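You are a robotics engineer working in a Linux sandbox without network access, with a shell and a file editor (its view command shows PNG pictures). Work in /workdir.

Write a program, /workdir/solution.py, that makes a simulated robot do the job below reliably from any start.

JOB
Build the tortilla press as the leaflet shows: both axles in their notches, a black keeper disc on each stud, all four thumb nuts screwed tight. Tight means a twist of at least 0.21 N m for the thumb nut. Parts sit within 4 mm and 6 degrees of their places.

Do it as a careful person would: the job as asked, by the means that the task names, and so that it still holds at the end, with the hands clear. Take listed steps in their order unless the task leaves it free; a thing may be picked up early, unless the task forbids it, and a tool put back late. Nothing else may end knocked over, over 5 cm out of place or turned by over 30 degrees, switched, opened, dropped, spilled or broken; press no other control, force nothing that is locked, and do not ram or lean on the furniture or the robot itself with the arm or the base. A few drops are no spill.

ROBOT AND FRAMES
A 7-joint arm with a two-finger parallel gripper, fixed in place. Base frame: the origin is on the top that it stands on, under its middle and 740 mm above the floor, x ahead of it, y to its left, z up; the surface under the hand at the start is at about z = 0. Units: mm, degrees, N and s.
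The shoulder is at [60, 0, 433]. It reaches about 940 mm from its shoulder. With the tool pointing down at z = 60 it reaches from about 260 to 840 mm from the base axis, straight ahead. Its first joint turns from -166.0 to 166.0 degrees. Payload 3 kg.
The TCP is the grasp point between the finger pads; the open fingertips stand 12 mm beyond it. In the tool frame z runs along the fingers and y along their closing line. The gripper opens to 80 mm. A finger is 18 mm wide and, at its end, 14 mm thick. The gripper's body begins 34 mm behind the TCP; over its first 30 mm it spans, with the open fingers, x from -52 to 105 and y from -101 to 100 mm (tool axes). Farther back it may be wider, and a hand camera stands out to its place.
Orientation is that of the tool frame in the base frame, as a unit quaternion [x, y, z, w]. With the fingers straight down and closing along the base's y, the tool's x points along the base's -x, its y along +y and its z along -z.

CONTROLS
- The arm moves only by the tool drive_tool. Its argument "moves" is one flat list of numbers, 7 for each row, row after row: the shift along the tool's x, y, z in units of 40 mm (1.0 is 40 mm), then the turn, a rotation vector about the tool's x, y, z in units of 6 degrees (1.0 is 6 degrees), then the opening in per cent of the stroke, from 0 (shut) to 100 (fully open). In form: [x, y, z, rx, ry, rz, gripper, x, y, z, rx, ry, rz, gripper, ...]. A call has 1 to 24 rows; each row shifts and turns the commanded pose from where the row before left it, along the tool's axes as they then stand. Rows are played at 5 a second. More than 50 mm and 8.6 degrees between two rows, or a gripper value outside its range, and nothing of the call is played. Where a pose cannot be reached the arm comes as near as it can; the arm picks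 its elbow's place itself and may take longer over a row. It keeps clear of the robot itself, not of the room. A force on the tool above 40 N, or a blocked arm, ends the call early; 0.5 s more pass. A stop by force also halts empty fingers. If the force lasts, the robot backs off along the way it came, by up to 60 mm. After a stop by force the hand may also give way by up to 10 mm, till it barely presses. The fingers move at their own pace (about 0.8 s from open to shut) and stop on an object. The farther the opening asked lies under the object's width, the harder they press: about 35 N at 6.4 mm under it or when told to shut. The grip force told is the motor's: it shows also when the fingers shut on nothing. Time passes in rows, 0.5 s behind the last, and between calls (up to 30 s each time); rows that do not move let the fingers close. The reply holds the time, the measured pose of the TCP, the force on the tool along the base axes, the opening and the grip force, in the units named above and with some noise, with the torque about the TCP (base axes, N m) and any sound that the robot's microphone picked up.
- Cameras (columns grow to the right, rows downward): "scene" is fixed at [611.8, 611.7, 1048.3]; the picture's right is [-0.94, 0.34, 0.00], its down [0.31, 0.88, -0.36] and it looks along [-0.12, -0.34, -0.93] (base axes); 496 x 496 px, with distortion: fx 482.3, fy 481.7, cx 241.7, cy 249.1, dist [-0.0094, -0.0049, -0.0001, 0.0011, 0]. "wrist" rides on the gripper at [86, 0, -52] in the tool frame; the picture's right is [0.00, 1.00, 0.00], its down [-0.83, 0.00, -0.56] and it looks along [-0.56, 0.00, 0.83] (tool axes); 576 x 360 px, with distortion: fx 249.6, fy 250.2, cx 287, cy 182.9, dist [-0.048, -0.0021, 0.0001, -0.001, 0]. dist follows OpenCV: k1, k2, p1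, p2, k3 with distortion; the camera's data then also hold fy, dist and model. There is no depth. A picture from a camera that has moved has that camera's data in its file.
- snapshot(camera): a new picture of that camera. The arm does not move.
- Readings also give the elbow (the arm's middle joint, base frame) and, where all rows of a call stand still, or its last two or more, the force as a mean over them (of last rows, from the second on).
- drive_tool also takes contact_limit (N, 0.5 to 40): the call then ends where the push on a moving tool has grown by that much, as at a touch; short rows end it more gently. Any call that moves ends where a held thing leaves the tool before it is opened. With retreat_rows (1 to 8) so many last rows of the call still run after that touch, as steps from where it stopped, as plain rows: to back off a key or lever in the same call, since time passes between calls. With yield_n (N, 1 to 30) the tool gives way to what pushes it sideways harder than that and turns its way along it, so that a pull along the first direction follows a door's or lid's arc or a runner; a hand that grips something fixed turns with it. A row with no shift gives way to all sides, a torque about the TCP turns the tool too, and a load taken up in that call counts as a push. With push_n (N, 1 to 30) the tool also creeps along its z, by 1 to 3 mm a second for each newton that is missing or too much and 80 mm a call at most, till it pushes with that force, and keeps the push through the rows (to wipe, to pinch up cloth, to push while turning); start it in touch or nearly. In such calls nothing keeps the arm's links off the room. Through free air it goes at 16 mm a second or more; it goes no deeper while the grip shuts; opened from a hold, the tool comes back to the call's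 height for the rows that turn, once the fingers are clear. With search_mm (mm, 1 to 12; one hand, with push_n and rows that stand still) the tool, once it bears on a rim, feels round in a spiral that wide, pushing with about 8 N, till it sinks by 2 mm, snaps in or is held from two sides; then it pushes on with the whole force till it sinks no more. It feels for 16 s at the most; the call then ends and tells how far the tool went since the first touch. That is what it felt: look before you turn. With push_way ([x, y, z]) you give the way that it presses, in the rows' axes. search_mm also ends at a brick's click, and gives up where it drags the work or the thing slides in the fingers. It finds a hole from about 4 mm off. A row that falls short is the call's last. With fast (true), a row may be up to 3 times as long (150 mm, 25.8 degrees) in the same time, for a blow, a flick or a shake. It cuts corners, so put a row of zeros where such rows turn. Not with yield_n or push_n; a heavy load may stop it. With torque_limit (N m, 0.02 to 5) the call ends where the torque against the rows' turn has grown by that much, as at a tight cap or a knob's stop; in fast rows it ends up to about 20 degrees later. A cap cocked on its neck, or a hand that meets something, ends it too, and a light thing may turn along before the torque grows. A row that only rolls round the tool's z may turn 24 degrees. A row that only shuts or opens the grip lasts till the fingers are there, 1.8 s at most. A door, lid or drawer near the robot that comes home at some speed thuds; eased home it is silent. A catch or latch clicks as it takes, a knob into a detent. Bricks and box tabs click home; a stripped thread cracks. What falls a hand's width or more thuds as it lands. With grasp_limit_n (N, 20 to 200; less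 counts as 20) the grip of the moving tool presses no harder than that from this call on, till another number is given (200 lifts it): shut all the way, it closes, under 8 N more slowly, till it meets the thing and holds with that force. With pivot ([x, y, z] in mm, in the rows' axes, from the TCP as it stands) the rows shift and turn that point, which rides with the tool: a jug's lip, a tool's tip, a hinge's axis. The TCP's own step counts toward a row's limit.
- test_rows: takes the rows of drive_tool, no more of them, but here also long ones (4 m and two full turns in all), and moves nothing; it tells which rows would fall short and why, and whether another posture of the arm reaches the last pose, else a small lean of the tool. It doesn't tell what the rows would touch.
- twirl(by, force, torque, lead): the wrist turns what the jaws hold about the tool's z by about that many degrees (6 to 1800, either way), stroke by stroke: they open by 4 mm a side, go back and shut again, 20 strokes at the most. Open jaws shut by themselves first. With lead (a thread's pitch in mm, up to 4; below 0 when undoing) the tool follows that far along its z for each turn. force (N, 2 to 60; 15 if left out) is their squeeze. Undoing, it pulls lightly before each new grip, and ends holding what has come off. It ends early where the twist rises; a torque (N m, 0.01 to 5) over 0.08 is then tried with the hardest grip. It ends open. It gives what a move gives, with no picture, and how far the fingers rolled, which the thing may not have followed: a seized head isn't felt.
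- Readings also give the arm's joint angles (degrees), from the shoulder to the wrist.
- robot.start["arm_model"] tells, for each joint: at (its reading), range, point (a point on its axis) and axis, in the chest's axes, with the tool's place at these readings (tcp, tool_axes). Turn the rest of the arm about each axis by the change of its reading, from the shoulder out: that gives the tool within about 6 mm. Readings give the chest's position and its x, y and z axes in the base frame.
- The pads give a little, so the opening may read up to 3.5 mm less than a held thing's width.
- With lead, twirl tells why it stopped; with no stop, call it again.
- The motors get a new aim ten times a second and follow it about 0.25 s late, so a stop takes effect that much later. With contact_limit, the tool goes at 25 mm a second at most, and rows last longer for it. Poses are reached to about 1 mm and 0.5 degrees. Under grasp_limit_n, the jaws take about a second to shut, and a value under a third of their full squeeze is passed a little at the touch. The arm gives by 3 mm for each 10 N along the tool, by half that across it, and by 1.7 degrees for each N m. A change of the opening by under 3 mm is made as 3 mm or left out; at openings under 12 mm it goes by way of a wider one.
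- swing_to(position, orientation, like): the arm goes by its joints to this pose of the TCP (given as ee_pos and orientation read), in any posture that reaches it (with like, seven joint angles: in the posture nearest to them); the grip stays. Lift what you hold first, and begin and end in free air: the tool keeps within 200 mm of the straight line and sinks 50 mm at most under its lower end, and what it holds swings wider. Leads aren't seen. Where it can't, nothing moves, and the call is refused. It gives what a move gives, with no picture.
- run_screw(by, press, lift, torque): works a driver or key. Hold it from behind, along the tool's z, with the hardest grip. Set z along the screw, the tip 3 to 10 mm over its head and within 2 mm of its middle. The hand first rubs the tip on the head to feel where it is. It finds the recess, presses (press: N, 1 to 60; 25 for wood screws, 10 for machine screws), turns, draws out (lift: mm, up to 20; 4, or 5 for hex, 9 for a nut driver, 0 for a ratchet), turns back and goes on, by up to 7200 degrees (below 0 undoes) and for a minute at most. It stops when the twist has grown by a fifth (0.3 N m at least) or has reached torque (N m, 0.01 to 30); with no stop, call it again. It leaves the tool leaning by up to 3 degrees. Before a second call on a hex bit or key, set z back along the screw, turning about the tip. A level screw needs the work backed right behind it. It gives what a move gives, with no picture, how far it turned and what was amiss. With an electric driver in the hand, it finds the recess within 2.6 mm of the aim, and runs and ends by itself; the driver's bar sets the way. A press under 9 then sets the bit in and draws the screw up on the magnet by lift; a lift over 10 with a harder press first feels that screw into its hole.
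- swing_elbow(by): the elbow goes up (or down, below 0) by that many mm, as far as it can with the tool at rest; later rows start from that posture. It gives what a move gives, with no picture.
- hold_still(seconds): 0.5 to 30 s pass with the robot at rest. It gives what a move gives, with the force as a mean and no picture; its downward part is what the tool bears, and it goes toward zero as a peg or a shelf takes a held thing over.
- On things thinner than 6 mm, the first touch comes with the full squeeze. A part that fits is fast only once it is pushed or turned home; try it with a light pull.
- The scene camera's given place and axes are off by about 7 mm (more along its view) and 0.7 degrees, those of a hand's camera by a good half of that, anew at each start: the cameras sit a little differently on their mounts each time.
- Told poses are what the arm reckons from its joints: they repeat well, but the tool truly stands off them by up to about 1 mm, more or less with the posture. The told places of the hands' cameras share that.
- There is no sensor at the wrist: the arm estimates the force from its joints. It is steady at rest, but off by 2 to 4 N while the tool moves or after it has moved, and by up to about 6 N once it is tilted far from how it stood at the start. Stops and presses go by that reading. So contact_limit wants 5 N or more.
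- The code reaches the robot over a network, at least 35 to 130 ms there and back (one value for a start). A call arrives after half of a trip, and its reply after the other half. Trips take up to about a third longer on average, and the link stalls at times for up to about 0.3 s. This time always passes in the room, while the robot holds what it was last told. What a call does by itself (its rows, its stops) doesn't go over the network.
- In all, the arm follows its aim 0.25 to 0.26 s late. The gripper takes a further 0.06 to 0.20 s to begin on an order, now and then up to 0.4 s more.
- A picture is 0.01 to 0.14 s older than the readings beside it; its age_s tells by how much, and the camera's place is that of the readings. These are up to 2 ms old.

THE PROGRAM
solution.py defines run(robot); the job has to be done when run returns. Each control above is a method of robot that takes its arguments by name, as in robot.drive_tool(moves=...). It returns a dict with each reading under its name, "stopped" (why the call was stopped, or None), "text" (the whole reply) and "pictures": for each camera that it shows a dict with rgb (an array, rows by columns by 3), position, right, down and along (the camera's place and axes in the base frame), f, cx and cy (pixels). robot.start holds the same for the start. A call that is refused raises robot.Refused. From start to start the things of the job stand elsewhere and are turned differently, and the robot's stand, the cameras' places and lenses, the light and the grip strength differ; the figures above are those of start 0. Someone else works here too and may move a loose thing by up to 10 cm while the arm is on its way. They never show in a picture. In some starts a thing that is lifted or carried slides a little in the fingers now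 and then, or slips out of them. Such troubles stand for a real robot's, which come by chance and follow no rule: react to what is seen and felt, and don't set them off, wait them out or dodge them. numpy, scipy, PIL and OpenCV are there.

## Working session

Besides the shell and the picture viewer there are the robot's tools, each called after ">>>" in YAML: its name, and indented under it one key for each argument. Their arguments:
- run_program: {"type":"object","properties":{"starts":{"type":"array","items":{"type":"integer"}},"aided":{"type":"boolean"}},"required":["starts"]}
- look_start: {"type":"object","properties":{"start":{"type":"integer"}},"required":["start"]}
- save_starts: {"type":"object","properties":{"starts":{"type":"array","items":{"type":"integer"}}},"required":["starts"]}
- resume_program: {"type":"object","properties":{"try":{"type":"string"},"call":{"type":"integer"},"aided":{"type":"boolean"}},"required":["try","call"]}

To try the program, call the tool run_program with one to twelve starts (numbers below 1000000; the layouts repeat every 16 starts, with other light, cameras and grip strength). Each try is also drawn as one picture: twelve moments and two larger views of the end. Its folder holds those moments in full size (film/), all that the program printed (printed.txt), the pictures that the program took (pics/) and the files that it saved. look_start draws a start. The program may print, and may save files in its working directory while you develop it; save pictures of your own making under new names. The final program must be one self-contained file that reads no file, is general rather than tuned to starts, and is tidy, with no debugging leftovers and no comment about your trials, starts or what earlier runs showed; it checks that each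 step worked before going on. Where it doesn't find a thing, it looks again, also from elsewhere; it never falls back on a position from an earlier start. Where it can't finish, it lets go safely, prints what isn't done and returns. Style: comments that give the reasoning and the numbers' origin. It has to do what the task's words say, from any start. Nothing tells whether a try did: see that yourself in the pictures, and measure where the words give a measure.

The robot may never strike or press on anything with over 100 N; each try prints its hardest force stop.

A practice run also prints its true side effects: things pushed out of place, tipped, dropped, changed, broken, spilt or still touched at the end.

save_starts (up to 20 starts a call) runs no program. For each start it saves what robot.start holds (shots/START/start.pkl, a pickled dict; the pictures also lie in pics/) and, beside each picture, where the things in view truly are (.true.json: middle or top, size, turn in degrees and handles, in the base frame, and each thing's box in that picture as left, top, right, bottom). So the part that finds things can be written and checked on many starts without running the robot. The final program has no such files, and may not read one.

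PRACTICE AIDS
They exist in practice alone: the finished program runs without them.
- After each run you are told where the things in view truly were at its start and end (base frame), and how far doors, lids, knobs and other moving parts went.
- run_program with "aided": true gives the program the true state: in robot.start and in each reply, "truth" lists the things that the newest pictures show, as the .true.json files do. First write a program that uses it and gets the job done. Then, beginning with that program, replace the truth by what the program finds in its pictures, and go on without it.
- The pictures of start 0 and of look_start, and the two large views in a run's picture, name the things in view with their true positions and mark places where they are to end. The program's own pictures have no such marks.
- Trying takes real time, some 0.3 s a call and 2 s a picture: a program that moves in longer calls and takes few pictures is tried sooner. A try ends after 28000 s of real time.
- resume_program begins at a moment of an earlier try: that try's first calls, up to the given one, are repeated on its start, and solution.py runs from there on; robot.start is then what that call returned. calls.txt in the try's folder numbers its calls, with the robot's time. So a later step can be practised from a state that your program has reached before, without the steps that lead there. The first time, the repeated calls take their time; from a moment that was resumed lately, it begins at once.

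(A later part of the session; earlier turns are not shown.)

```bash
cd /workdir/dev; cat p3_arm.py
```

```text
# ------------------------------------------------------------------------------ reach and room

SHOULDER = np.array([60., 0., 433.])
FINGERTIP = 12.   # beyond the TCP
SAFE_Z = 340.     # the fingers pass over the leaflet, the tallest thing here
LOOSE_TOP = 75.   # no loose part stands higher, so a way above this is safe from those that were moved


def polar(position):
    """Distance and direction of a place from the first joint's axis."""
    x, y = position[:2] - SHOULDER[:2]
    return np.hypot(x, y), np.degrees(np.arctan2(y, x))


def roll_of(tool):
    """The tool's heading against the arm's. The last joint allows about -119 to 209 degrees."""
    upright = twist(np.r_[0, 0, 0, -lean_of(tool)]) @ tool
    return wrap(yaw_of(upright) - polar(tool[:3, 3])[1] - 45) + 45


def lean_of(tool):
    """The rotation vector that takes straight down to the tool's z."""
    axis = np.cross([0, 0, -1.], tool[:3, 2])
    return axis / (norm(axis) + 1e-12) * tilt_of(tool)


def tool_at(radius, direction, z, roll, lean):
    turned = twist(np.r_[0, 0, 0, lean]) @ flat(yaw=direction + roll) @ DOWN
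    return pose_of(np.r_[SHOULDER[:2], z] + radius * heading(direction), turned[:3, :3])


class Kinematics:
    def __init__(self, start):
        model, chest = start["arm_model"], np.array(start["chest position"])
        self.at, self.range = np.array(model["at"]), np.array(model["range"])
        self.point, self.axis = np.array(model["point"]) + chest, np.array(model["axis"])
        self.axis /= norm(self.axis, axis=1)[:, None]
        axes = Rotation.from_matrix(np.transpose(model["tool_axes"])).as_matrix()
        self.tool = pose_of(model["tcp"] + chest, axes)

    def forward(self, joints):
        """The tool's pose, and a point on and the direction of each joint's axis."""
        turns = Rotation.from_rotvec(self.axis * np.radians(joints - self.at)[:, None]).as_matrix()
        T, points, axes = np.eye(4), [], []
        for point, axis, turn in zip(self.point, self.axis, turns):
            points.append(apply(T, point))
            axes.append(T[:3, :3] @ axis)
            T = T @ pose_of(point - turn @ point, turn)
        return T @ self.tool, np.array(points), np.array(axes)

    def solve(self, tool):
        """Joint angles for a pose, with the elbow up and room left at every joint; else None."""
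        radius, direction = polar(tool[:3, 3])
        joints = np.array([direction, radius / 9 - 10, 0, np.clip(215 - radius / 5, 60, 160), 0, 25, -roll_of(tool)])
        free = np.array([0, 1, 3, 4, 5, 6])  # the third joint stays at zero, which keeps the elbow up
        for _ in range(25):
            T, points, axes = self.forward(joints)
            turn = Rotation.from_matrix(tool[:3, :3] @ T[:3, :3].T).as_rotvec()
            miss = np.r_[tool[:3, 3] - T[:3, 3], 300 * turn]
            if norm(miss) < .3:
                inside = (joints > self.range[:, 0] + [3, 3, 3, 32, 3, 5, 10]).all()
                return joints if inside and (joints < self.range[:, 1] - [3, 3, 3, 1, 3, 5, 10]).all() else None
            J = np.vstack([np.cross(axes, T[:3, 3] - points).T, 300 * axes.T])[:, free]
            step = np.linalg.solve(J.T @ J + 30 * np.eye(6), J.T @ miss)
            joints[free] += np.degrees(step) / max(1, abs(step).max() / .4)
        return None


def hand_boxes(gap):
    """The hand in the tool frame: the robot's description, refined by touching it on a stud."""
    s = Shape()
    for side in (-1, 1):
        s.box(-9, 9, side * gap / 2, side * (gap / 2 + 14), -8, FINGERTIP)
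        s.box(-10.5, 10.5, side * (gap / 2 + 8), side * (gap / 2 + 26), -34, -8)
    s.box(-21, 21, -101, 101, -60, -34)    # the body, which grows thicker upward
    s.box(-24, 24, -103, 103, -90, -60)
    s.box(-32, 32, -104, 104, -105, -90)
    s.box(-52, -20, -20, 20, -85, -43)     # the block on its back
    for x0, x1, z in ((86, 105, -48), (76, 86, -53), (66, 76, -59), (20, 66, -68)):
        s.box(x0, x1, -18, 18, -100, z)    # the slanting camera and its bracket
    s.box(-52, 52, -104, 104, -145, -105)  # the wrist
    s.box(-52, 52, -52, 52, -260, -145)
    return s.boxes


def box_edges(boxes, gap=6.):
    """Points along the edges of the boxes."""
    points = []
    for box in boxes:
        for axis in range(3):
            ticks = [box[:, k] for k in range(3)]
            ticks[axis] = np.linspace(*box[:, axis], int((box[1, axis] - box[0, axis]) / gap) + 2)
            points += itertools.product(*ticks)
    return np.array(points)


class Body:
    """The hand at one opening, with what it carries, for telling how near it comes to things."""

    # The leaflet's and the stand's models are the least exact.
    MARGIN = {"leaflet": 3., "stand": 4.}

    def __init__(self, gap, load=None, grip=None):
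        self.boxes = hand_boxes(gap)
        self.points = box_edges(self.boxes)
        self.hull = self.points[self.points[:, 2] <= -34]
        self.load = None if load is None else (load.shape.boxes, grip)
        if load is not None:
            self.points = np.r_[self.points, apply(grip, box_edges(load.shape.boxes))]

    def clearance(self, tool, things, enough=30.):
        """Two boxes are nearest at an edge of one or a corner of the other, so both are tried."""
        points, back = apply(tool, self.points), inv(tool)
        low, high = points.min(0) - enough, points.max(0) + enough
        least = min(enough, apply(tool, self.hull)[:, 2].min() - TRAY_FLOOR)
        for thing in things:
            corners = thing.corners().reshape(-1, 3)
            a, b = corners.min(0), corners.max(0)
            if (a > high).any() or (b < low).any():
                continue
            corners = apply(back, corners)
            gaps = [box_distance(corners, self.boxes)]
            if self.load:
                gaps.append(box_distance(apply(inv(self.load[1]), corners), self.load[0]))
            near = points[((points > a - enough) & (points < b + enough)).all(1)]
            if len(near):
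                gaps.append(thing.distance(near))
            least = min(least, np.concatenate(gaps).min() - self.MARGIN.get(thing.kind, 0))
        return least


@functools.lru_cache(None)
def body_at(gap):
    return Body(gap)


# -------------------------------------------------------------------------------------- the arm

class Trouble(Exception):
    """A step went wrong; the text says how."""


class Moved(Trouble):
    """A part is not where it should be; `where` is the place to start looking."""

    def __init__(self, text, where):
        super().__init__(text)
        self.where = where


class Arm:
    def __init__(self, robot):
        self.robot, self.kinematics = robot, Kinematics(robot.start)
        self.mount = np.zeros(6)
        self.biases = [View(robot.start["pictures"]["wrist"]).tool[:3, 3] - robot.start["ee_pos"]]
        self.note(robot.start)
        self.opening = self.gap
        self.held = None   # the thing in the fingers
        self.grip = None   # and its pose in the tool frame
        self.squared = None   # that pose as it was planned
        self.drops = 0

    def note(self, reply):
        self.pose = pose_of(reply["ee_pos"] + np.median(self.biases, 0),
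                            Rotation.from_quat(reply["orientation"]).as_matrix())
        self.gap, self.reply = reply["finger_gap"], reply
        return reply["stopped"]

    def look(self):
        """A wrist picture. Its camera's place tells the tool's pose more finely than the readings do."""
        view = View(self.robot.snapshot(camera="wrist")["pictures"]["wrist"], self.mount, self.gap)
        self.biases.append(view.tool[:3, 3] - self.reply["ee_pos"])
        self.pose = view.tool
        return view

    def body(self):
        return Body(self.gap if self.held else self.opening, self.held, self.grip)

    def rows(self, poses, start):
        steps = [untwist(inv(a) @ b) / [40, 40, 40, 6, 6, 6] for a, b in zip([start] + poses, poses)]
        return [float(x) for step in steps for x in (*step, min(100, self.opening / .8))]

    def play(self, poses, **options):
        """Drive through the poses, a row each. Returns why the arm stopped early, or None."""
        start = self.pose
        for first in range(0, len(poses), 24):
            part = poses[first:first + 24]
            stopped = self.note(self.robot.drive_tool(moves=self.rows(part, start), **options))
            if stopped: print('  stop', stopped[:100], self.gap) if 'grew' not in stopped and 'sank' not in stopped else 0  #D
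            if self.held and self.gap < 8:
                kind, self.held, self.drops = self.held.kind, None, self.drops + 1
                raise Moved(f"the {kind} slipped out of the fingers", self.pose[:3, 3])
            if stopped:
                return stopped
            start = part[-1]
        return None

    def line(self, goal, step=30., rest=0, **options):
        way = untwist(inv(self.pose) @ goal)
        count = int(max(norm(way[:3]) / step, norm(way[3:]) / 6)) + 1
        return self.play([self.pose @ twist(way * (k + 1) / count) for k in range(count)] + [goal] * rest, **options)

    def settle(self, goal, points=np.zeros((1, 3)), within=.4):
        """Friction leaves the arm up to 1 mm off; nudge it till these tool points are nearer than that."""
        for _ in range(5):
            miss = apply(self.pose, points) - apply(goal, points)
            if norm(miss[:, :2], axis=1).max() < within and abs(miss[:, 2]).max() < 2 * within:
                break
            stopped = self.line(self.pose @ twist(.7 * untwist(inv(self.pose) @ goal)), 4, contact_limit=12)
            if stopped:
                return stopped
        return None

    def fingers(self, opening, **options):
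        self.opening = opening
        self.note(self.robot.drive_tool(moves=self.rows([self.pose] * 2, self.pose), **options))

    def reaches(self, tool, things=()):
        """Whether the joints allow the pose, with the wrist and the forearm clear of tall things."""
        joints = self.kinematics.solve(tool)
        if joints is None:
            return False
        elbow, wrist = self.kinematics.forward(joints)[1][[3, 4]]
        forearm = np.linspace(wrist, elbow, 6)
        return all(thing.distance(forearm).min() > 90 for thing in things if thing.kind in ("leaflet", "base"))

    def within_reach(self, tool):
        """The pose, shifted toward the middle of the arm's range as far as it has to be."""
        radius, direction = polar(tool[:3, 3])
        for shift in np.arange(0, 400, 12):
            moved = flat(*np.sign(520 - radius) * shift * heading(direction)) @ tool
            if self.kinematics.solve(moved) is not None:
                return moved
        return tool

    def sweep(self, a, b, step=36):
        """Poses from a to b round the robot, so that the last joint never has to pass its stop."""
        ends = np.array([[*polar(T[:3, 3]), T[2, 3], roll_of(T), *lean_of(T)] for T in (a, b)])
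        change = ends[1] - ends[0]
        length = norm([change[0], np.radians(change[1]) * ends[:, 0].max(), change[2]])
        turn = norm([change[1] + change[3], *change[4:]])
        count = int(max(length / step, turn / 7)) + 1
        return [tool_at(*v[:4], v[4:]) for v in np.linspace(*ends, count + 1)[1:]]

    def shaft(self, end, height, body, things, wanted):
        """Poses from an end of a way up to the height, with a step aside first if something overhangs."""
        wanted = min(wanted, body.clearance(end, things) - 1)
        asides = [np.zeros(3)] + [d * heading(a) for d in (30, 60, 90) for a in range(0, 360, 45)]
        for aside in asides:
            beside = flat(*aside) @ end
            top = self.within_reach(raised(beside, height - end[2, 3]))
            poses = [end] + (self.sweep(end, beside, 15) if aside.any() else []) + self.sweep(beside, top)
            fine = self.sweep(end, beside, 10) + self.sweep(beside, top, 15)
            if all(body.clearance(T, things) >= wanted for T in fine) and all(self.reaches(T) for T in poses[1:]):
                return poses
        return None

    def route(self, goal, things):
        """The lowest way up, across and down that keeps well clear of everything."""
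        body, lowest = self.body(), max(self.pose[2, 3], goal[2, 3])
        if norm((goal - self.pose)[:2, 3]) > 30:
            lowest = max(lowest, *(T[2, 3] + LOOSE_TOP - apply(T, body.points)[:, 2].min() for T in (self.pose, goal)))
        for wanted in (25, 12, 4):
            for height in np.r_[lowest, np.arange(lowest + 20, 420, 25)]:
                rise, fall = (self.shaft(end, height, body, things, wanted) for end in (self.pose, goal))
                if not rise or not fall:
                    break
                across = self.sweep(rise[-1], fall[-1])
                if (all(body.clearance(T, things) >= wanted for T in across)
                        and all(self.reaches(T, things) for T in across)):
                    return rise[1:] + across + fall[-2::-1] + [goal]
        raise Trouble("there is no clear way for the arm")

    def untangle(self, things):
        """The arm's own choice of posture drifts toward the joints' stops; swing it back, high up."""
        top = self.within_reach(raised(self.pose, max(0, SAFE_Z + 40 - self.pose[2, 3])))
        self.play(self.route(top, things))
        joints = self.kinematics.solve(top)
        if joints is not None:
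            self.note(self.robot.swing_to(position=top[:3, 3].tolist(), like=joints.tolist(),
                                          orientation=Rotation.from_matrix(top[:3, :3]).as_quat().tolist()))
            print('  untangled', np.round(self.reply['joint angles']).tolist())  #D

    def travel(self, goal, things):
        for attempt in range(3):
            if attempt == 2 or abs(self.reply["joint angles"][2]) > (70 if self.held else 35):
                self.untangle(things)
            stopped = self.play(self.route(goal, things))
            miss = untwist(inv(self.pose) @ goal)
            if norm(miss[:3]) < 5 and norm(miss[3:]) < 2:
                return
            if stopped and "force" in stopped:
                break
        raise Trouble(f"the arm did not get there ({stopped})")
```

```bash
cd /workdir/dev; cat p4_job.py
```

```text
# -------------------------------------------------------------------------------------- the job

PARTS = {"plate": 1, "yoke": 1, "lever": 1, "post": 2, "disc": 4, "nut": 4}
WIDTH = {"yoke": 36., "plate": 26., "post": 32., "lever": 25., "disc": 40., "nut": 30.}
KEY_POINTS = {"yoke": [(0, -66, 0), (0, 66, 0)], "plate": [(-86, -53, 22), (-86, 53, 22)],
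              "post": [(0, 7, 0), (0, 7, 64)], "lever": [(96, -31, 11), (96, 31, 11)],
              "disc": [(0, 0, 0)], "nut": [(0, 0, 0)]}
PITCH = 1.25   # of an M8 thread
SNUG = .25     # N m: over the 0.21 asked for, and within what even a weak grip passes on
CLUTCH = 36.   # N: with this squeeze the pads slip on a nut at about 0.4 N m
AWKWARD = 30.  # the cost of a grasp from which on a detour is worth its while
SLIDING = np.array([1, 0, 1, 0, 1, 0])   # the tool's axes along and about which a part can slip on flat pads
SURE = .55     # a true fit scores 0.7 and more, clutter under 0.45


class Place:
    """Where a part belongs, in the base's frame, and how far above that it first meets anything."""

    def __init__(self, kind, name, x, y, z, entry, yaws=(0,)):
        self.kind, self.name, self.entry = kind, name, entry
        self.seated = 9 if kind == "nut" else 1.5   # a nut slides on only as far as the stud's plain tip
        self.poses = [flat(x, y, z, yaw) for yaw in yaws]
        self.thing, self.rise = None, 0.   # the part that was put there, and how far above its seat
        self.sits = self.done = False

    def holds(self, seen):
        """Whether a part, as seen, is well within the 4 mm and 6 degrees that are allowed."""
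        off = untwist(inv(self.thing.pose) @ seen.pose)
        return norm(off[:3]) < (1.8 if self.kind == "nut" else 3.2) and norm(off[3:]) < 5


def places():
    """The leaflet's steps 2 to 7. The posts' notches face each other; the lever lies on the bar."""
    studs = [(stud, f"{'tall' if stud in TALL_STUDS else 'short'} stud {i % 2 + 1}", z)
             for i, (stud, z) in enumerate(zip(SHORT_STUDS + TALL_STUDS, (62, 62, 96, 96)))]
    round_ = range(0, 360, 15)
    return ([Place("yoke", "hinge yoke", -104, 0, BASE_TOP, 47, (0, 180)),
             Place("plate", "top plate", -18, 0, BASE_TOP, 14),
             Place("post", "lever post 1", 104, -37, 32, 85, (180,)),
             Place("post", "lever post 2", 104, 37, 32, 85),
             Place("lever", "press lever", 8, 0, 80, 16)]
            + [Place("disc", f"keeper disc on {name}", *stud, z, STUD_TOP[stud] - z, round_)
               for stud, name, z in studs]
            + [Place("nut", f"thumb nut on {name}", *stud, z + 9, STUD_TOP[stud] - z - 9, round_)
               for stud, name, z in studs])


class Grasp:
    """A way to hold a part. `pose` is the tool's in the part's frame once the pads lie flat on it.

    The tool may tip about the closing line, which keeps them flat. For reach or room it may also
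    come slanted across that line or swivelled round its own z: the pads then square the part up.
    """

    def __init__(self, spot, tip, slant, swivel, tip_cost):
        x, y, z, tips, yaw, self.width, cost = spot
        lowest = (FINGERTIP * np.cos(np.radians(tip)) + 9 * np.sin(np.radians(abs(tip)))
                  + (self.width / 2 + 14) * np.sin(np.radians(abs(slant))))
        self.pose = flat(x, y, max(z, tips + lowest), yaw) @ DOWN @ twist([0, 0, 0, 0, tip, 0])
        self.coming, self.slant = self.pose @ twist([0, 0, 0, slant, 0, swivel]), abs(slant)
        askew = np.radians(np.hypot(slant, swivel))
        self.span = (self.width + 19 * np.sin(askew)) / np.cos(askew)   # between pads some 19 mm across
        self.cost = cost + abs(tip) * tip_cost + abs(slant) / 2 + abs(swivel) / 2


def grasps(kind):
    """All grasps of a part, the best first."""
    # A spot is x, y, the TCP's height, the fingertips' least height, the tool's yaw, width, cost.
    slants = swivels = (0,)
    if kind == "yoke":      # on a block, across it or along it; the bridge between them is too low
        spots = [(0, y, 18, 1.2, yaw, 36, abs(y) / 20) for y in (-66, -44, 44, 66, -74, 74) for yaw in (90, -90)]
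        spots += [(0, y, 18, 10, yaw, 52.6, 6) for y in (-57.5, 57.5) for yaw in (0, 180)]
        slants = range(-20, 21, 10)
    elif kind == "plate":   # on the bar, near the centre of mass
        spots = [(8, y, 34.5, 21.5, yaw, 26, abs(y) / 2.5) for y in (-24, -12, 0, 12, 24) for yaw in (90, -90)]
        slants = range(-25, 26, 5)
    elif kind == "post":    # high up, so that the stud comes through below the hand's body
        spots = [(0, 2, 57, 0, yaw, 32, 0) for yaw in (90, -90)] + [(0, 0, 57, 0, yaw, 46, 3) for yaw in (0, 180)]
        slants, swivels = range(-20, 21, 5), range(-30, 31, 10)
    elif kind == "lever":   # with one end under the camera, which tells where it is in the fingers
        spots = [(x, 0, 14, 1.2, yaw, 25, cost) for x, yaw, cost in ((30, 180, 0), (-30, 0, 2), (-50, 0, 5))]
    else:                   # as deep as may be, or shallow enough to stay over a tray's rim
        depths = {"disc": ((1.2, 0), (3.5, 8), (5.7, 20)), "nut": ((2.5, 0), (6, 3), (10, 15))}[kind]
        spots = [(0, 0, 0, tips, yaw, WIDTH[kind], cost) for yaw in range(0, 360, 15) for tips, cost in depths]
    found = [Grasp(*way, .5 if SHAPES[kind].drum else .25)
             for way in itertools.product(spots, range(-40, 41, 10), slants, swivels)
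             if way[0][5] < 40 or abs(way[3]) < 15]   # swivelled further, a pad would miss a post's narrow side
    return sorted(found, key=lambda grasp: grasp.cost)


GRASPS = {kind: grasps(kind) for kind in PARTS}


class Plan:
    def __init__(self, cost, thing, grasp, opening):
        self.cost, self.thing, self.grasp, self.opening = cost, thing, grasp, opening

    def tool(self):
        return self.thing.pose @ self.grasp.coming


def crowding(clearance):
    """The cost of coming near things: none from 14 mm on."""
    return max(0., 14 - clearance) ** 2 / 10


class Job:
    def __init__(self, robot):
        self.robot, self.arm = robot, Arm(robot)
        self.stand = Thing("stand", np.eye(4))
        self.base = self.leaflet = None
        self.trays, self.loose = [], []
        self.failed = []   # poses of the tool at which a grasp went wrong
        self.places = places()

    # ---- what is known

    def built(self):
        return [place.thing for place in self.places if place.thing]

    def things(self, but=None):
        known = [self.stand, self.base, self.leaflet] + self.trays + self.loose + self.built()
        return [thing for thing in known if thing and thing is not but]

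    def missing(self, kind):
        return PARTS[kind] - sum(thing.kind == kind for thing in self.loose + self.built() + [self.arm.held] if thing)

    def move_base(self, pose):
        for thing in self.built():
            thing.pose = pose @ inv(self.base.pose) @ thing.pose
        self.base.pose = pose

    def bench(self):
        """The corners of the stretch of table that is known to be there: what the trays and the base stand on."""
        corners = np.vstack([thing.corners().reshape(-1, 3) for thing in self.trays + [self.base]])
        return cv2.convexHull(corners[:, :2].astype(np.float32))[:, 0]

    def floor(self, points, press=True):
        """The height of the table, the tray or the press under each point."""
        heights = np.zeros(len(points))
        for tray in self.trays:
            heights[(abs(apply(inv(tray.pose), points)[:, :2]) < [150, 160]).all(1)] = TRAY_FLOOR
        for thing in [self.base] + self.built() if press else []:
            local = apply(inv(thing.pose), points)[:, :2]
            for low, high in thing.shape.boxes:
                if (high - low)[:2].min() > 20:   # nothing comes to rest on a stud or an axle
                    under = ((local > low[:2]) & (local < high[:2])).all(1)
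                    heights[under] = np.maximum(heights[under], thing.position[2] + high[2])
        return heights

    def refit(self, thing, views):
        """Fit a loose part as lying flat, or as tipped (on a tray's rim) where that is clearly better."""
        others, reaches = self.things(thing), (9, 6, 4, 3, 2, 1.5)
        level = Thing(thing.kind, flat(*thing.position[:2], self.floor(thing.position[None])[0], yaw_of(thing.pose)))
        fit(level, views, LYING, others, reaches)
        fit(thing, views, ASKEW, others, reaches)
        foot = apply(thing.pose, box_edges(thing.shape.boxes))
        propped = tilt_of(thing.pose) > 5 and min(other.distance(foot).min() for other in others) < 2
        if thing.score < level.score + (.03 if propped else .25):
            thing.pose, thing.score = level.pose, level.score

    def plausible(self, thing, views):
        """A candidate has to be within reach, seen sharply enough, and must not stand in something known."""
        middle = apply(thing.pose, thing.shape.boxes.mean(1))
        grain = min(view.grain(thing.position) for view in views)
        return (thing.score > SURE and 150 < polar(thing.position)[0] < 1000 and grain < (2.6 if thing.shape.drum else 6)
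                and all(other.distance(middle).min() > 3 for other in self.things() if other.kind != "tray"))

    def discover(self, views, low, high):
        """Search a patch of the table for the parts that are not accounted for; one that fell may lie on the press."""
        survey = Survey(views, low, high, self.things())
        floors = [TRAY_FLOOR / 2]
        if self.arm.drops and (low - 100 < self.base.position[:2]).all() and (self.base.position[:2] < high + 100).all():
            floors += [BASE_TOP] + [place.poses[0][2, 3] + place.thing.shape.face[0, 2] for place in self.places[:2] if place.thing]
        for floor, kind in itertools.product(floors, PARTS):
            if self.missing(kind) > 0:
                for thing in survey.find(kind, self.missing(kind) + 4, floor):
                    near = survey.best_views(thing)
                    if thing.score > SURE - .2 and near and abs(self.floor(thing.position[None])[0] - floor) < 10:
                        self.refit(thing, near)
                        if self.missing(kind) > 0 and self.plausible(thing, near):
                            self.loose.append(thing)
                            survey.others.append(thing)
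                            survey.layers.clear()

    def observe(self, view, centre):
        """Bring the loose parts round a place up to date: someone may have moved them."""
        for thing in list(self.loose):
            top = apply(thing.pose, thing.shape.point[thing.shape.search])
            others = self.things(thing)
            if view.sees(top, others).mean() > .6 and view.grain(top).min() < 1.3:
                self.refit(thing, [view])
                if thing.score < SURE:
                    self.loose.remove(thing)
        self.discover([view], centre[:2] - 200, centre[:2] + 200)

    # ---- looking round

    def view_from(self, target, z, roll, tip=0):
        """A wrist picture of the target, from the TCP height z, with the tool at this roll."""
        radius, direction = polar(target)
        tool = tool_at(radius, direction, z, roll, np.zeros(3)) @ twist([0, 0, 0, 0, tip, 0])
        ray = tool[:3, :3] @ CAMERA[:3, :3] @ [0, -.15, 1]  # a little above the picture's middle: no fingers
        eye = apply(tool, CAMERA[:3, 3])
        tool[:2, 3] += (target - eye - ray * (target[2] - eye[2]) / ray[2])[:2]
        tool, body = self.arm.within_reach(tool), self.arm.body()
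        while tool[2, 3] < SAFE_Z and not (body.clearance(tool, self.things()) > 20
                                           and self.arm.reaches(tool, self.things())):
            tool = self.arm.within_reach(raised(tool, 25))
        self.arm.travel(tool, self.things())
        return self.arm.look()

    def search(self, around):
        """Look over the table for the parts that are not accounted for, outward from a place."""
        spots = [self.base.position + [x, y, 0] for x in range(-600, 601, 200) for y in range(-600, 601, 200)]
        spots = [spot for spot in spots if 180 < polar(spot)[0] < 950 and norm(spot - self.base.position) < 650
                 and all(thing.distance(spot[None] + [0, 0, 50])[0] > 0 for thing in (self.stand, self.leaflet) if thing)]
        for roll in (0, 100):   # from another side, what was hidden or glaring shows
            for spot in sorted(spots + list(around), key=lambda spot: norm(spot - around, axis=1).min()):
                if not any(self.missing(kind) for kind in PARTS):
                    return
                self.observe(self.view_from(spot, 200, roll), spot)
                print('  searched', spot.round().tolist(), {k: self.missing(k) for k in PARTS if self.missing(k)})  #D

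    def scene_view(self):
        return View(self.robot.snapshot(camera="scene")["pictures"]["scene"])

    def find_base(self):
        """The scene camera says where to look; the wrist camera has to confirm it."""
        scene = self.scene_view()
        middle = scene.eye - scene.pose[:3, 2] * scene.eye[2] / scene.pose[2, 2]
        survey = Survey([scene], middle[:2] - 600, middle[:2] + 600, [self.stand])
        spots = [thing.position for thing in survey.find("base", 6, 0., (8, 5, 3, 2, 1.5))[:2]]
        spots += [middle] + [middle + 250 * heading(a) for a in range(0, 360, 90)]
        for spot in spots:
            view = self.view_from(spot, SAFE_Z, 0)
            found = Survey([view], spot[:2] - 300, spot[:2] + 300, [self.stand]).find("base", 3, 0., (6, 4, 3, 2, 1.5))
            if found and found[0].score > SURE:
                self.base = found[0]
                return view
        raise Trouble("the press base was not found")

    def find_leaflet(self, views):
        """Any long edge is a candidate, so many are tried, and the best has to fit very well."""
        centre = self.base.position
        for angle in range(0, 450, 90):
            found = Survey(views, centre[:2] - 600, centre[:2] + 600, self.things()).find("leaflet", 40, 0., (8, 5, 3, 2, 1.5))
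            if found and found[0].score > .8:
                self.leaflet = found[0]
                return
            views = views[:4] + [self.view_from(centre + 250 * heading(angle), SAFE_Z, roll) for roll in (0, 150)]
        raise Trouble("the leaflet was not found, so the arm can't be kept clear of it")

    def calibrate(self, views):
        """Fit the base and the camera's mount together. The table is at z = 0 to about 1 mm."""
        self.base.pose = flat(*self.base.position[:2], 0, yaw_of(self.base.pose))
        self.arm.mount = fit(self.base, views, np.array([20, 20, .2, .02, .02, 20]), (),
                             (6, 5, 4, 3, 2, 1.5, 1.5), mount=self.arm.mount)

    def survey(self):
        arm = self.arm
        arm.fingers(80)
        arm.line(arm.within_reach(raised(arm.pose, max(0, SAFE_Z - arm.pose[2, 3]))))
        view = self.find_base()
        centre = self.base.position.copy()
        views = [view] + [self.view_from(centre, SAFE_Z, roll) for roll in (90, 180, -90)]
        self.calibrate(views)
        self.find_leaflet(views)
        # Nearer and tipped views tell the mount's shift from its turn.
        views += [self.view_from(centre + [0, 0, BASE_TOP], 190, roll, tip)
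                  for roll, tip in ((-90, 0), (0, 20), (90, -15), (180, 10))]
        self.calibrate(views)
        around = Survey(views, centre[:2] - 600, centre[:2] + 600, self.things())
        for tray in around.find("tray", 5, 0., (6, 4, 3, 2, 1.5)):
            if tray.score > SURE and all(norm(tray.position - other.position) > 200 + 80 * (other.kind == "tray")
                                         for other in self.trays + [self.base]):
                self.trays.append(tray)
        for tray in sorted(self.trays, key=lambda tray: polar(tray.position)[0]):
            near = [self.view_from(tray.position, 300, roll) for roll in (90, 0)]
            fit(tray, near, LEVEL, self.things(tray))
            views += near
        self.trays = [tray for tray in self.trays if tray.score > SURE]
        self.discover(views, self.bench().min(0) - 150, self.bench().max(0) + 150)
        self.search(np.array([thing.position * [1, 1, 0] for thing in self.trays + [self.base]]))
```

```bash
cd /workdir/dev; sed -n 1,250p p5_pick.py
```

```text
    # ---- choosing a grasp

    def goal_cost(self, goal, width, entry):
        """What speaks against letting go of a part with the tool at this pose; infinite if it can't be."""
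        things = self.things()
        if not all(self.arm.reaches(T, things) for T in (goal, raised(goal, entry + 25))):
            return np.inf
        clearance = body_at(round(width + 6)).clearance(goal, things)
        return np.inf if clearance < 0 else crowding(clearance) / 2 + abs(roll_of(goal) - 45) / 100

    def pick_cost(self, thing, grasp):
        """The cost of coming down on the part for this grasp, and the opening to come with (or None)."""
        tool, others, best = thing.pose @ grasp.coming, self.things(thing), (np.inf, None)
        for play, cost in ((10, 0), (6, 4)):
            body = body_at(round(grasp.span + play))
            tips = apply(tool, body.points[body.points[:, 2] > 0])
            if (tips[:, 2] - self.floor(tips, press=False)).min() < .3:
                break
            clearance = body.clearance(tool, others)
            if clearance >= .5:
                clearance = min(clearance, *(body.clearance(tool @ flat(z=-back), others) for back in (12, 30)))
            if clearance >= .5 and cost + crowding(clearance) < best[0]:
                best = cost + crowding(clearance), round(grasp.span + play)
            if not -2 < clearance < 8:   # a narrower opening would make no difference
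                break
        if best[1] is None or not all(self.arm.reaches(T, others) for T in (tool, raised(tool, 25))):
            return np.inf, None
        return best[0] + 15 * sum(norm(untwist(inv(failed) @ tool)) < 12 for failed in self.failed), best[1]

    def plan(self, thing, targets, entry=0, limit=np.inf):
        """The best way to take the thing to one of the target poses; None if all cost more than the limit."""
        best, goals = None, {}
        for grasp in GRASPS[thing.kind]:
            if grasp.cost >= limit:
                break
            cost, opening = self.pick_cost(thing, grasp)
            cost += grasp.cost
            for target in targets:
                if cost >= limit:
                    break
                key = ((target @ grasp.pose).round(1) + 0.).tobytes()
                if key not in goals:
                    goals[key] = self.goal_cost(target @ grasp.pose, grasp.width, entry)
                if cost + goals[key] < limit:
                    limit = cost + goals[key]
                    best = Plan(limit, thing, grasp, opening)
        return best

    def plan_for(self, things, place):
        """The best way to bring any of the things to the place, or None."""
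        best, targets = None, [self.base.pose @ pose for pose in place.poses]
        for thing in things:
            best = self.plan(thing, targets, place.entry, best.cost if best else np.inf) or best
        return best

    def free_spots(self, thing):
        """Level poses at which a part may be set aside, on the stretch of table that is known."""
        bench = self.bench()
        spots = np.array([(x, y, 0.) for x, y in itertools.product(*map(np.arange, bench.min(0), bench.max(0), (15, 15)))])
        inside = np.array([cv2.pointPolygonTest(bench, (x, y), True) if 300 < polar(np.array([x, y]))[0] < 780 else 0
                           for x, y, _ in spots])
        spots, inside = spots[inside > 20], inside[inside > 20]
        spots[:, 2] = self.floor(spots, press=False)
        # Low things need only leave room for the fingers, high ones for the hand's body as well.
        room = np.min([other.distance(spots + [0, 0, 4]) - (50 if other.corners()[..., 2].max() > 40 else 0)
                       for other in self.things(thing)], 0) + np.minimum(inside, 100) / 5
        chosen = []
        for i in np.argsort(-room):
            if len(chosen) < 3 and all(norm(spots[i] - spot) > 80 for spot in chosen):
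                chosen.append(spots[i])
        poses = [flat(*spot, yaw) for spot in chosen for yaw in range(0, 360, 45)]
        points = box_edges(thing.shape.boxes) + [0, 0, 2]
        return [pose for pose in poses if all(other.distance(apply(pose, points)).min() > 4 for other in self.things(thing))]

    # ---- taking a part

    def grasp(self, plan):
        """Look at the part from near by, come down on it and shut the fingers."""
        arm, thing, grasp = self.arm, plan.thing, plan.grasp
        print('  plan %s cost %.1f open %d' % (thing.kind, plan.cost, plan.opening), untwist(grasp.pose @ inv(DOWN)).round().tolist(), untwist(inv(grasp.pose) @ grasp.coming)[3:].round().tolist())  #D
        arm.opening = plan.opening
        arm.travel(arm.within_reach(plan.tool() @ flat(z=-75)), self.things())
        views = [arm.look()]
        moved = Moved(f"the {thing.kind} is not where it was", thing.position)
        self.observe(views[0], thing.position)
        if thing not in self.loose or norm(thing.position - moved.where) > 8:
            raise moved
        if self.pick_cost(thing, grasp)[1] is None:
            raise Trouble(f"from near by, the {thing.kind} calls for another grasp")
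        depth = thing.corners()[..., 2].max() - plan.tool()[2, 3] + FINGERTIP + 8
        arm.line(plan.tool() @ flat(z=-depth), 8, 1, contact_limit=12)
        views.append(arm.look())
        self.refit(thing, views)
        last = Thing(thing.kind, thing.pose)   # the earlier picture alone would vouch for a part that has gone since
        fit(last, views[1:], np.ones(6), self.things(thing), (2, 1.5))
        print('  take', thing.position.round(1).tolist(), round(yaw_of(thing.pose), 1), 'score %.2f last %.2f' % (thing.score, last.score), 'tilt %.1f' % tilt_of(thing.pose))  #D
        if last.score < .35:
            self.loose.remove(thing)
            arm.line(arm.pose @ flat(z=-30))
            raise moved
        tool = plan.tool()
        arm.settle(tool @ flat(z=-depth), within=.7)
        arm.line(tool, 3, 1, contact_limit=8)
        short = -untwist(inv(tool) @ arm.pose)[2]
        if short < 2.5:
            arm.fingers(0)
        print('  gap', arm.gap, arm.reply['gripper_force'], untwist(inv(tool) @ arm.pose).round(1).tolist())  #D
        if short >= 2.5 or not grasp.width - 4.5 < arm.gap < grasp.span + 2:
            self.failed.append(tool)
            arm.fingers(plan.opening)
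            arm.line(arm.pose @ flat(z=-depth - 20), 8)
            raise Trouble(f"the fingers did not get round the {thing.kind}")
        self.loose.remove(thing)
        arm.held, arm.squared = thing, inv(grasp.pose)
        arm.grip = inv(twist(untwist(inv(tool) @ arm.pose) * SLIDING)) @ arm.squared

    def take(self, plan):
        self.grasp(plan)
        self.arm.line(raised(self.arm.pose, 25), 6, 1, contact_limit=25)

    def draw_near(self, plan):
        """At the end of the arm's reach the fingers get only a slanted hold: slide the part nearer, if there is room."""
        arm, thing = self.arm, plan.thing
        way = -heading(polar(thing.position)[1])
        points = apply(thing.pose, box_edges(thing.shape.boxes) + [0, 0, 1])
        free = 0
        while free < 70 and all(other.distance(points + (free + 5) * way).min() > 3 for other in self.things(thing)):
            free += 5
        if free < 15 or polar(thing.position)[0] < 700:
            return False
        self.grasp(plan)
        arm.grip = inv(arm.pose) @ thing.pose   # it stays level while it lies there
        arm.line(flat(*free * way) @ arm.pose, 4, 1, contact_limit=20)
        self.loose.append(self.let_go())
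        return True

    def measure_grip(self, view):
        """Fit the held part. Flat pads leave it free only to slide on them and to turn about their axis."""
        arm, thing = self.arm, self.arm.held
        expected = twist(untwist(arm.grip @ inv(arm.squared)) * SLIDING) @ arm.squared
        slips = [twist([x, 0, z, 0, turn, 0]) for turn in (0, 8, -8, 16, -16, 25, -25, 35, -35)
                 for x, z in ((0, 0), (0, 5), (6, 0), (-6, 0))]
        tries = [(expected, (4, 3, 2, 1.5, 1.5))] + [(slip @ expected, (16, 12, 8, 6, 4, 3, 2, 1.5, 1.5)) for slip in slips]
        thing.score = -1.
        for k, (grip, reaches) in enumerate(tries):
            rival = Thing(thing.kind, arm.pose @ grip)
            fit(rival, [view], np.array([5, .5, 5, 1, 8, 1]), (), reaches, frame=inv(grip))
            if rival.score > thing.score + .03:
                thing.pose, thing.score = rival.pose, rival.score
            if k and thing.score > .62:
                break
        print('  grip', untwist(inv(arm.pose) @ thing.pose @ inv(arm.grip)).round(1).tolist(), '%.2f' % thing.score, k, arm.gap)  #D
        if thing.score > .45:
            arm.grip = inv(arm.pose) @ thing.pose
        return thing.score > .45

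    # ---- setting it down

    def lower(self, goal, entry):
        """Go straight down till the part bears, slowly where it may meet something. Returns its height."""
        arm = self.arm
        height = arm.pose[2, 3] - goal[2, 3]
        start = raised(arm.pose, -height)
        heights = [height]
        while heights[-1] > -3:
            heights.append(heights[-1] - (3 if 9 < heights[-1] < entry - 5 else .8))
        arm.play([raised(start, h) for h in heights[1:]], contact_limit=6)
        print('  lowered', untwist(inv(goal) @ arm.pose).round(1).tolist(), 'h %.1f' % (arm.pose[2, 3] - goal[2, 3]), arm.reply['force'])  #D
        return arm.pose[2, 3] - goal[2, 3]

    def let_go(self):
        arm, thing = self.arm, self.arm.held
        thing.pose, arm.held = arm.pose @ arm.grip, None
        arm.fingers(min(80, arm.gap + 8))
        arm.line(arm.pose @ flat(z=-25), 8)
        return thing

    def set_aside(self):
        """Put the held part down where there is most room; it is a loose part again."""
        arm = self.arm
        self.measure_grip(arm.look())
        goals = [spot @ inv(arm.grip) for spot in self.free_spots(arm.held)]
        if not goals:
            raise Trouble(f"there is no room to put the {arm.held.kind} down")
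        goal = min(goals, key=lambda goal: self.goal_cost(goal, arm.gap + 2, 0))
        arm.travel(raised(goal, 40), self.things())
        if not arm.line(raised(goal, 8), 4, contact_limit=8):
            self.lower(goal, 0)
        self.loose.append(self.let_go())

    def press(self, but=None):
        """The base with what is built on it, as one thing."""
        press = Thing("base", self.base.pose)
        press.shape = base_shape()
        for thing in self.built():
            if thing is not but:
                press.shape.join(thing.shape, inv(self.base.pose) @ thing.pose)
        return press

    def measure_base(self, view, but=None):
        """The arm is up to 1 mm off its told pose and the base may slide, so it is fitted anew from here."""
        hiding = [thing for thing in (self.arm.held, but) if thing]
        near, wide = self.press(but), self.press(but)
        fit(near, [view], np.array([2, 2, .7, .05, .05, 1]), hiding, (5, 3, 2, 1.5, 1.5))
        fit(wide, [view], np.array([10, 10, .7, .05, .05, 5]), hiding, (16, 12, 8, 5, 3, 2, 1.5, 1.5))
        seen = wide if wide.score > near.score + .05 else near
        print('  base', untwist(inv(self.base.pose) @ seen.pose).round(1).tolist(), '%.2f %.2f' % (near.score, wide.score))  #D
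        if seen.score > .4:
            self.move_base(seen.pose)
        return seen.score > .4

    def refind_base(self):
        """Look for the base from above, where a near look has not shown it."""
        centre = self.base.position
        for roll in (0, 100):
            view = self.view_from(centre, 280, roll)
            survey = Survey([view], centre[:2] - 160, centre[:2] + 160)
            rivals = [self.press() for _ in range(9)]
            for rival, (pose, yaw) in zip(rivals[1:], itertools.product(survey.guesses("base", 0., 4), (0, 180))):
                rival.pose = pose @ flat(yaw=yaw)
            for rival in rivals:
                fit(rival, [view], LYING, [thing for thing in [self.arm.held] if thing], (8, 5, 3, 2, 1.5))
            seen = max(rivals, key=lambda rival: rival.score)
            print('  refound', untwist(inv(self.base.pose) @ seen.pose).round(1).tolist(), '%.2f' % seen.score)  #D
            if seen.score > .5:
                return self.move_base(seen.pose)
        raise Trouble("the press base is not to be seen")

    def aim(self, pose):
        return self.base.pose @ pose @ inv(self.arm.grip)

    def line_up(self, place):
        """Carry the held part to just over its place and line it up there. Returns its pose to be."""
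        arm, thing = self.arm, self.arm.held
        self.measure_grip(arm.look())
        costs = [self.goal_cost(self.aim(pose), arm.gap + 2, place.entry) for pose in place.poses]
        if min(costs) == np.inf:
            raise Trouble(f"the {thing.kind} is held so that it can't be put in place")
        pose = place.poses[np.argmin(costs)]
        for attempt in range(2):
            arm.travel(raised(self.aim(pose), place.entry + 20), self.things())
            arm.play([arm.pose])
            view = arm.look()
            if not self.measure_grip(view):
                raise Trouble(f"it can't be seen how the {thing.kind} lies in the fingers")
            if self.measure_base(view) or attempt:
                break
            self.refind_base()
        points = np.array(KEY_POINTS[thing.kind], float)
```

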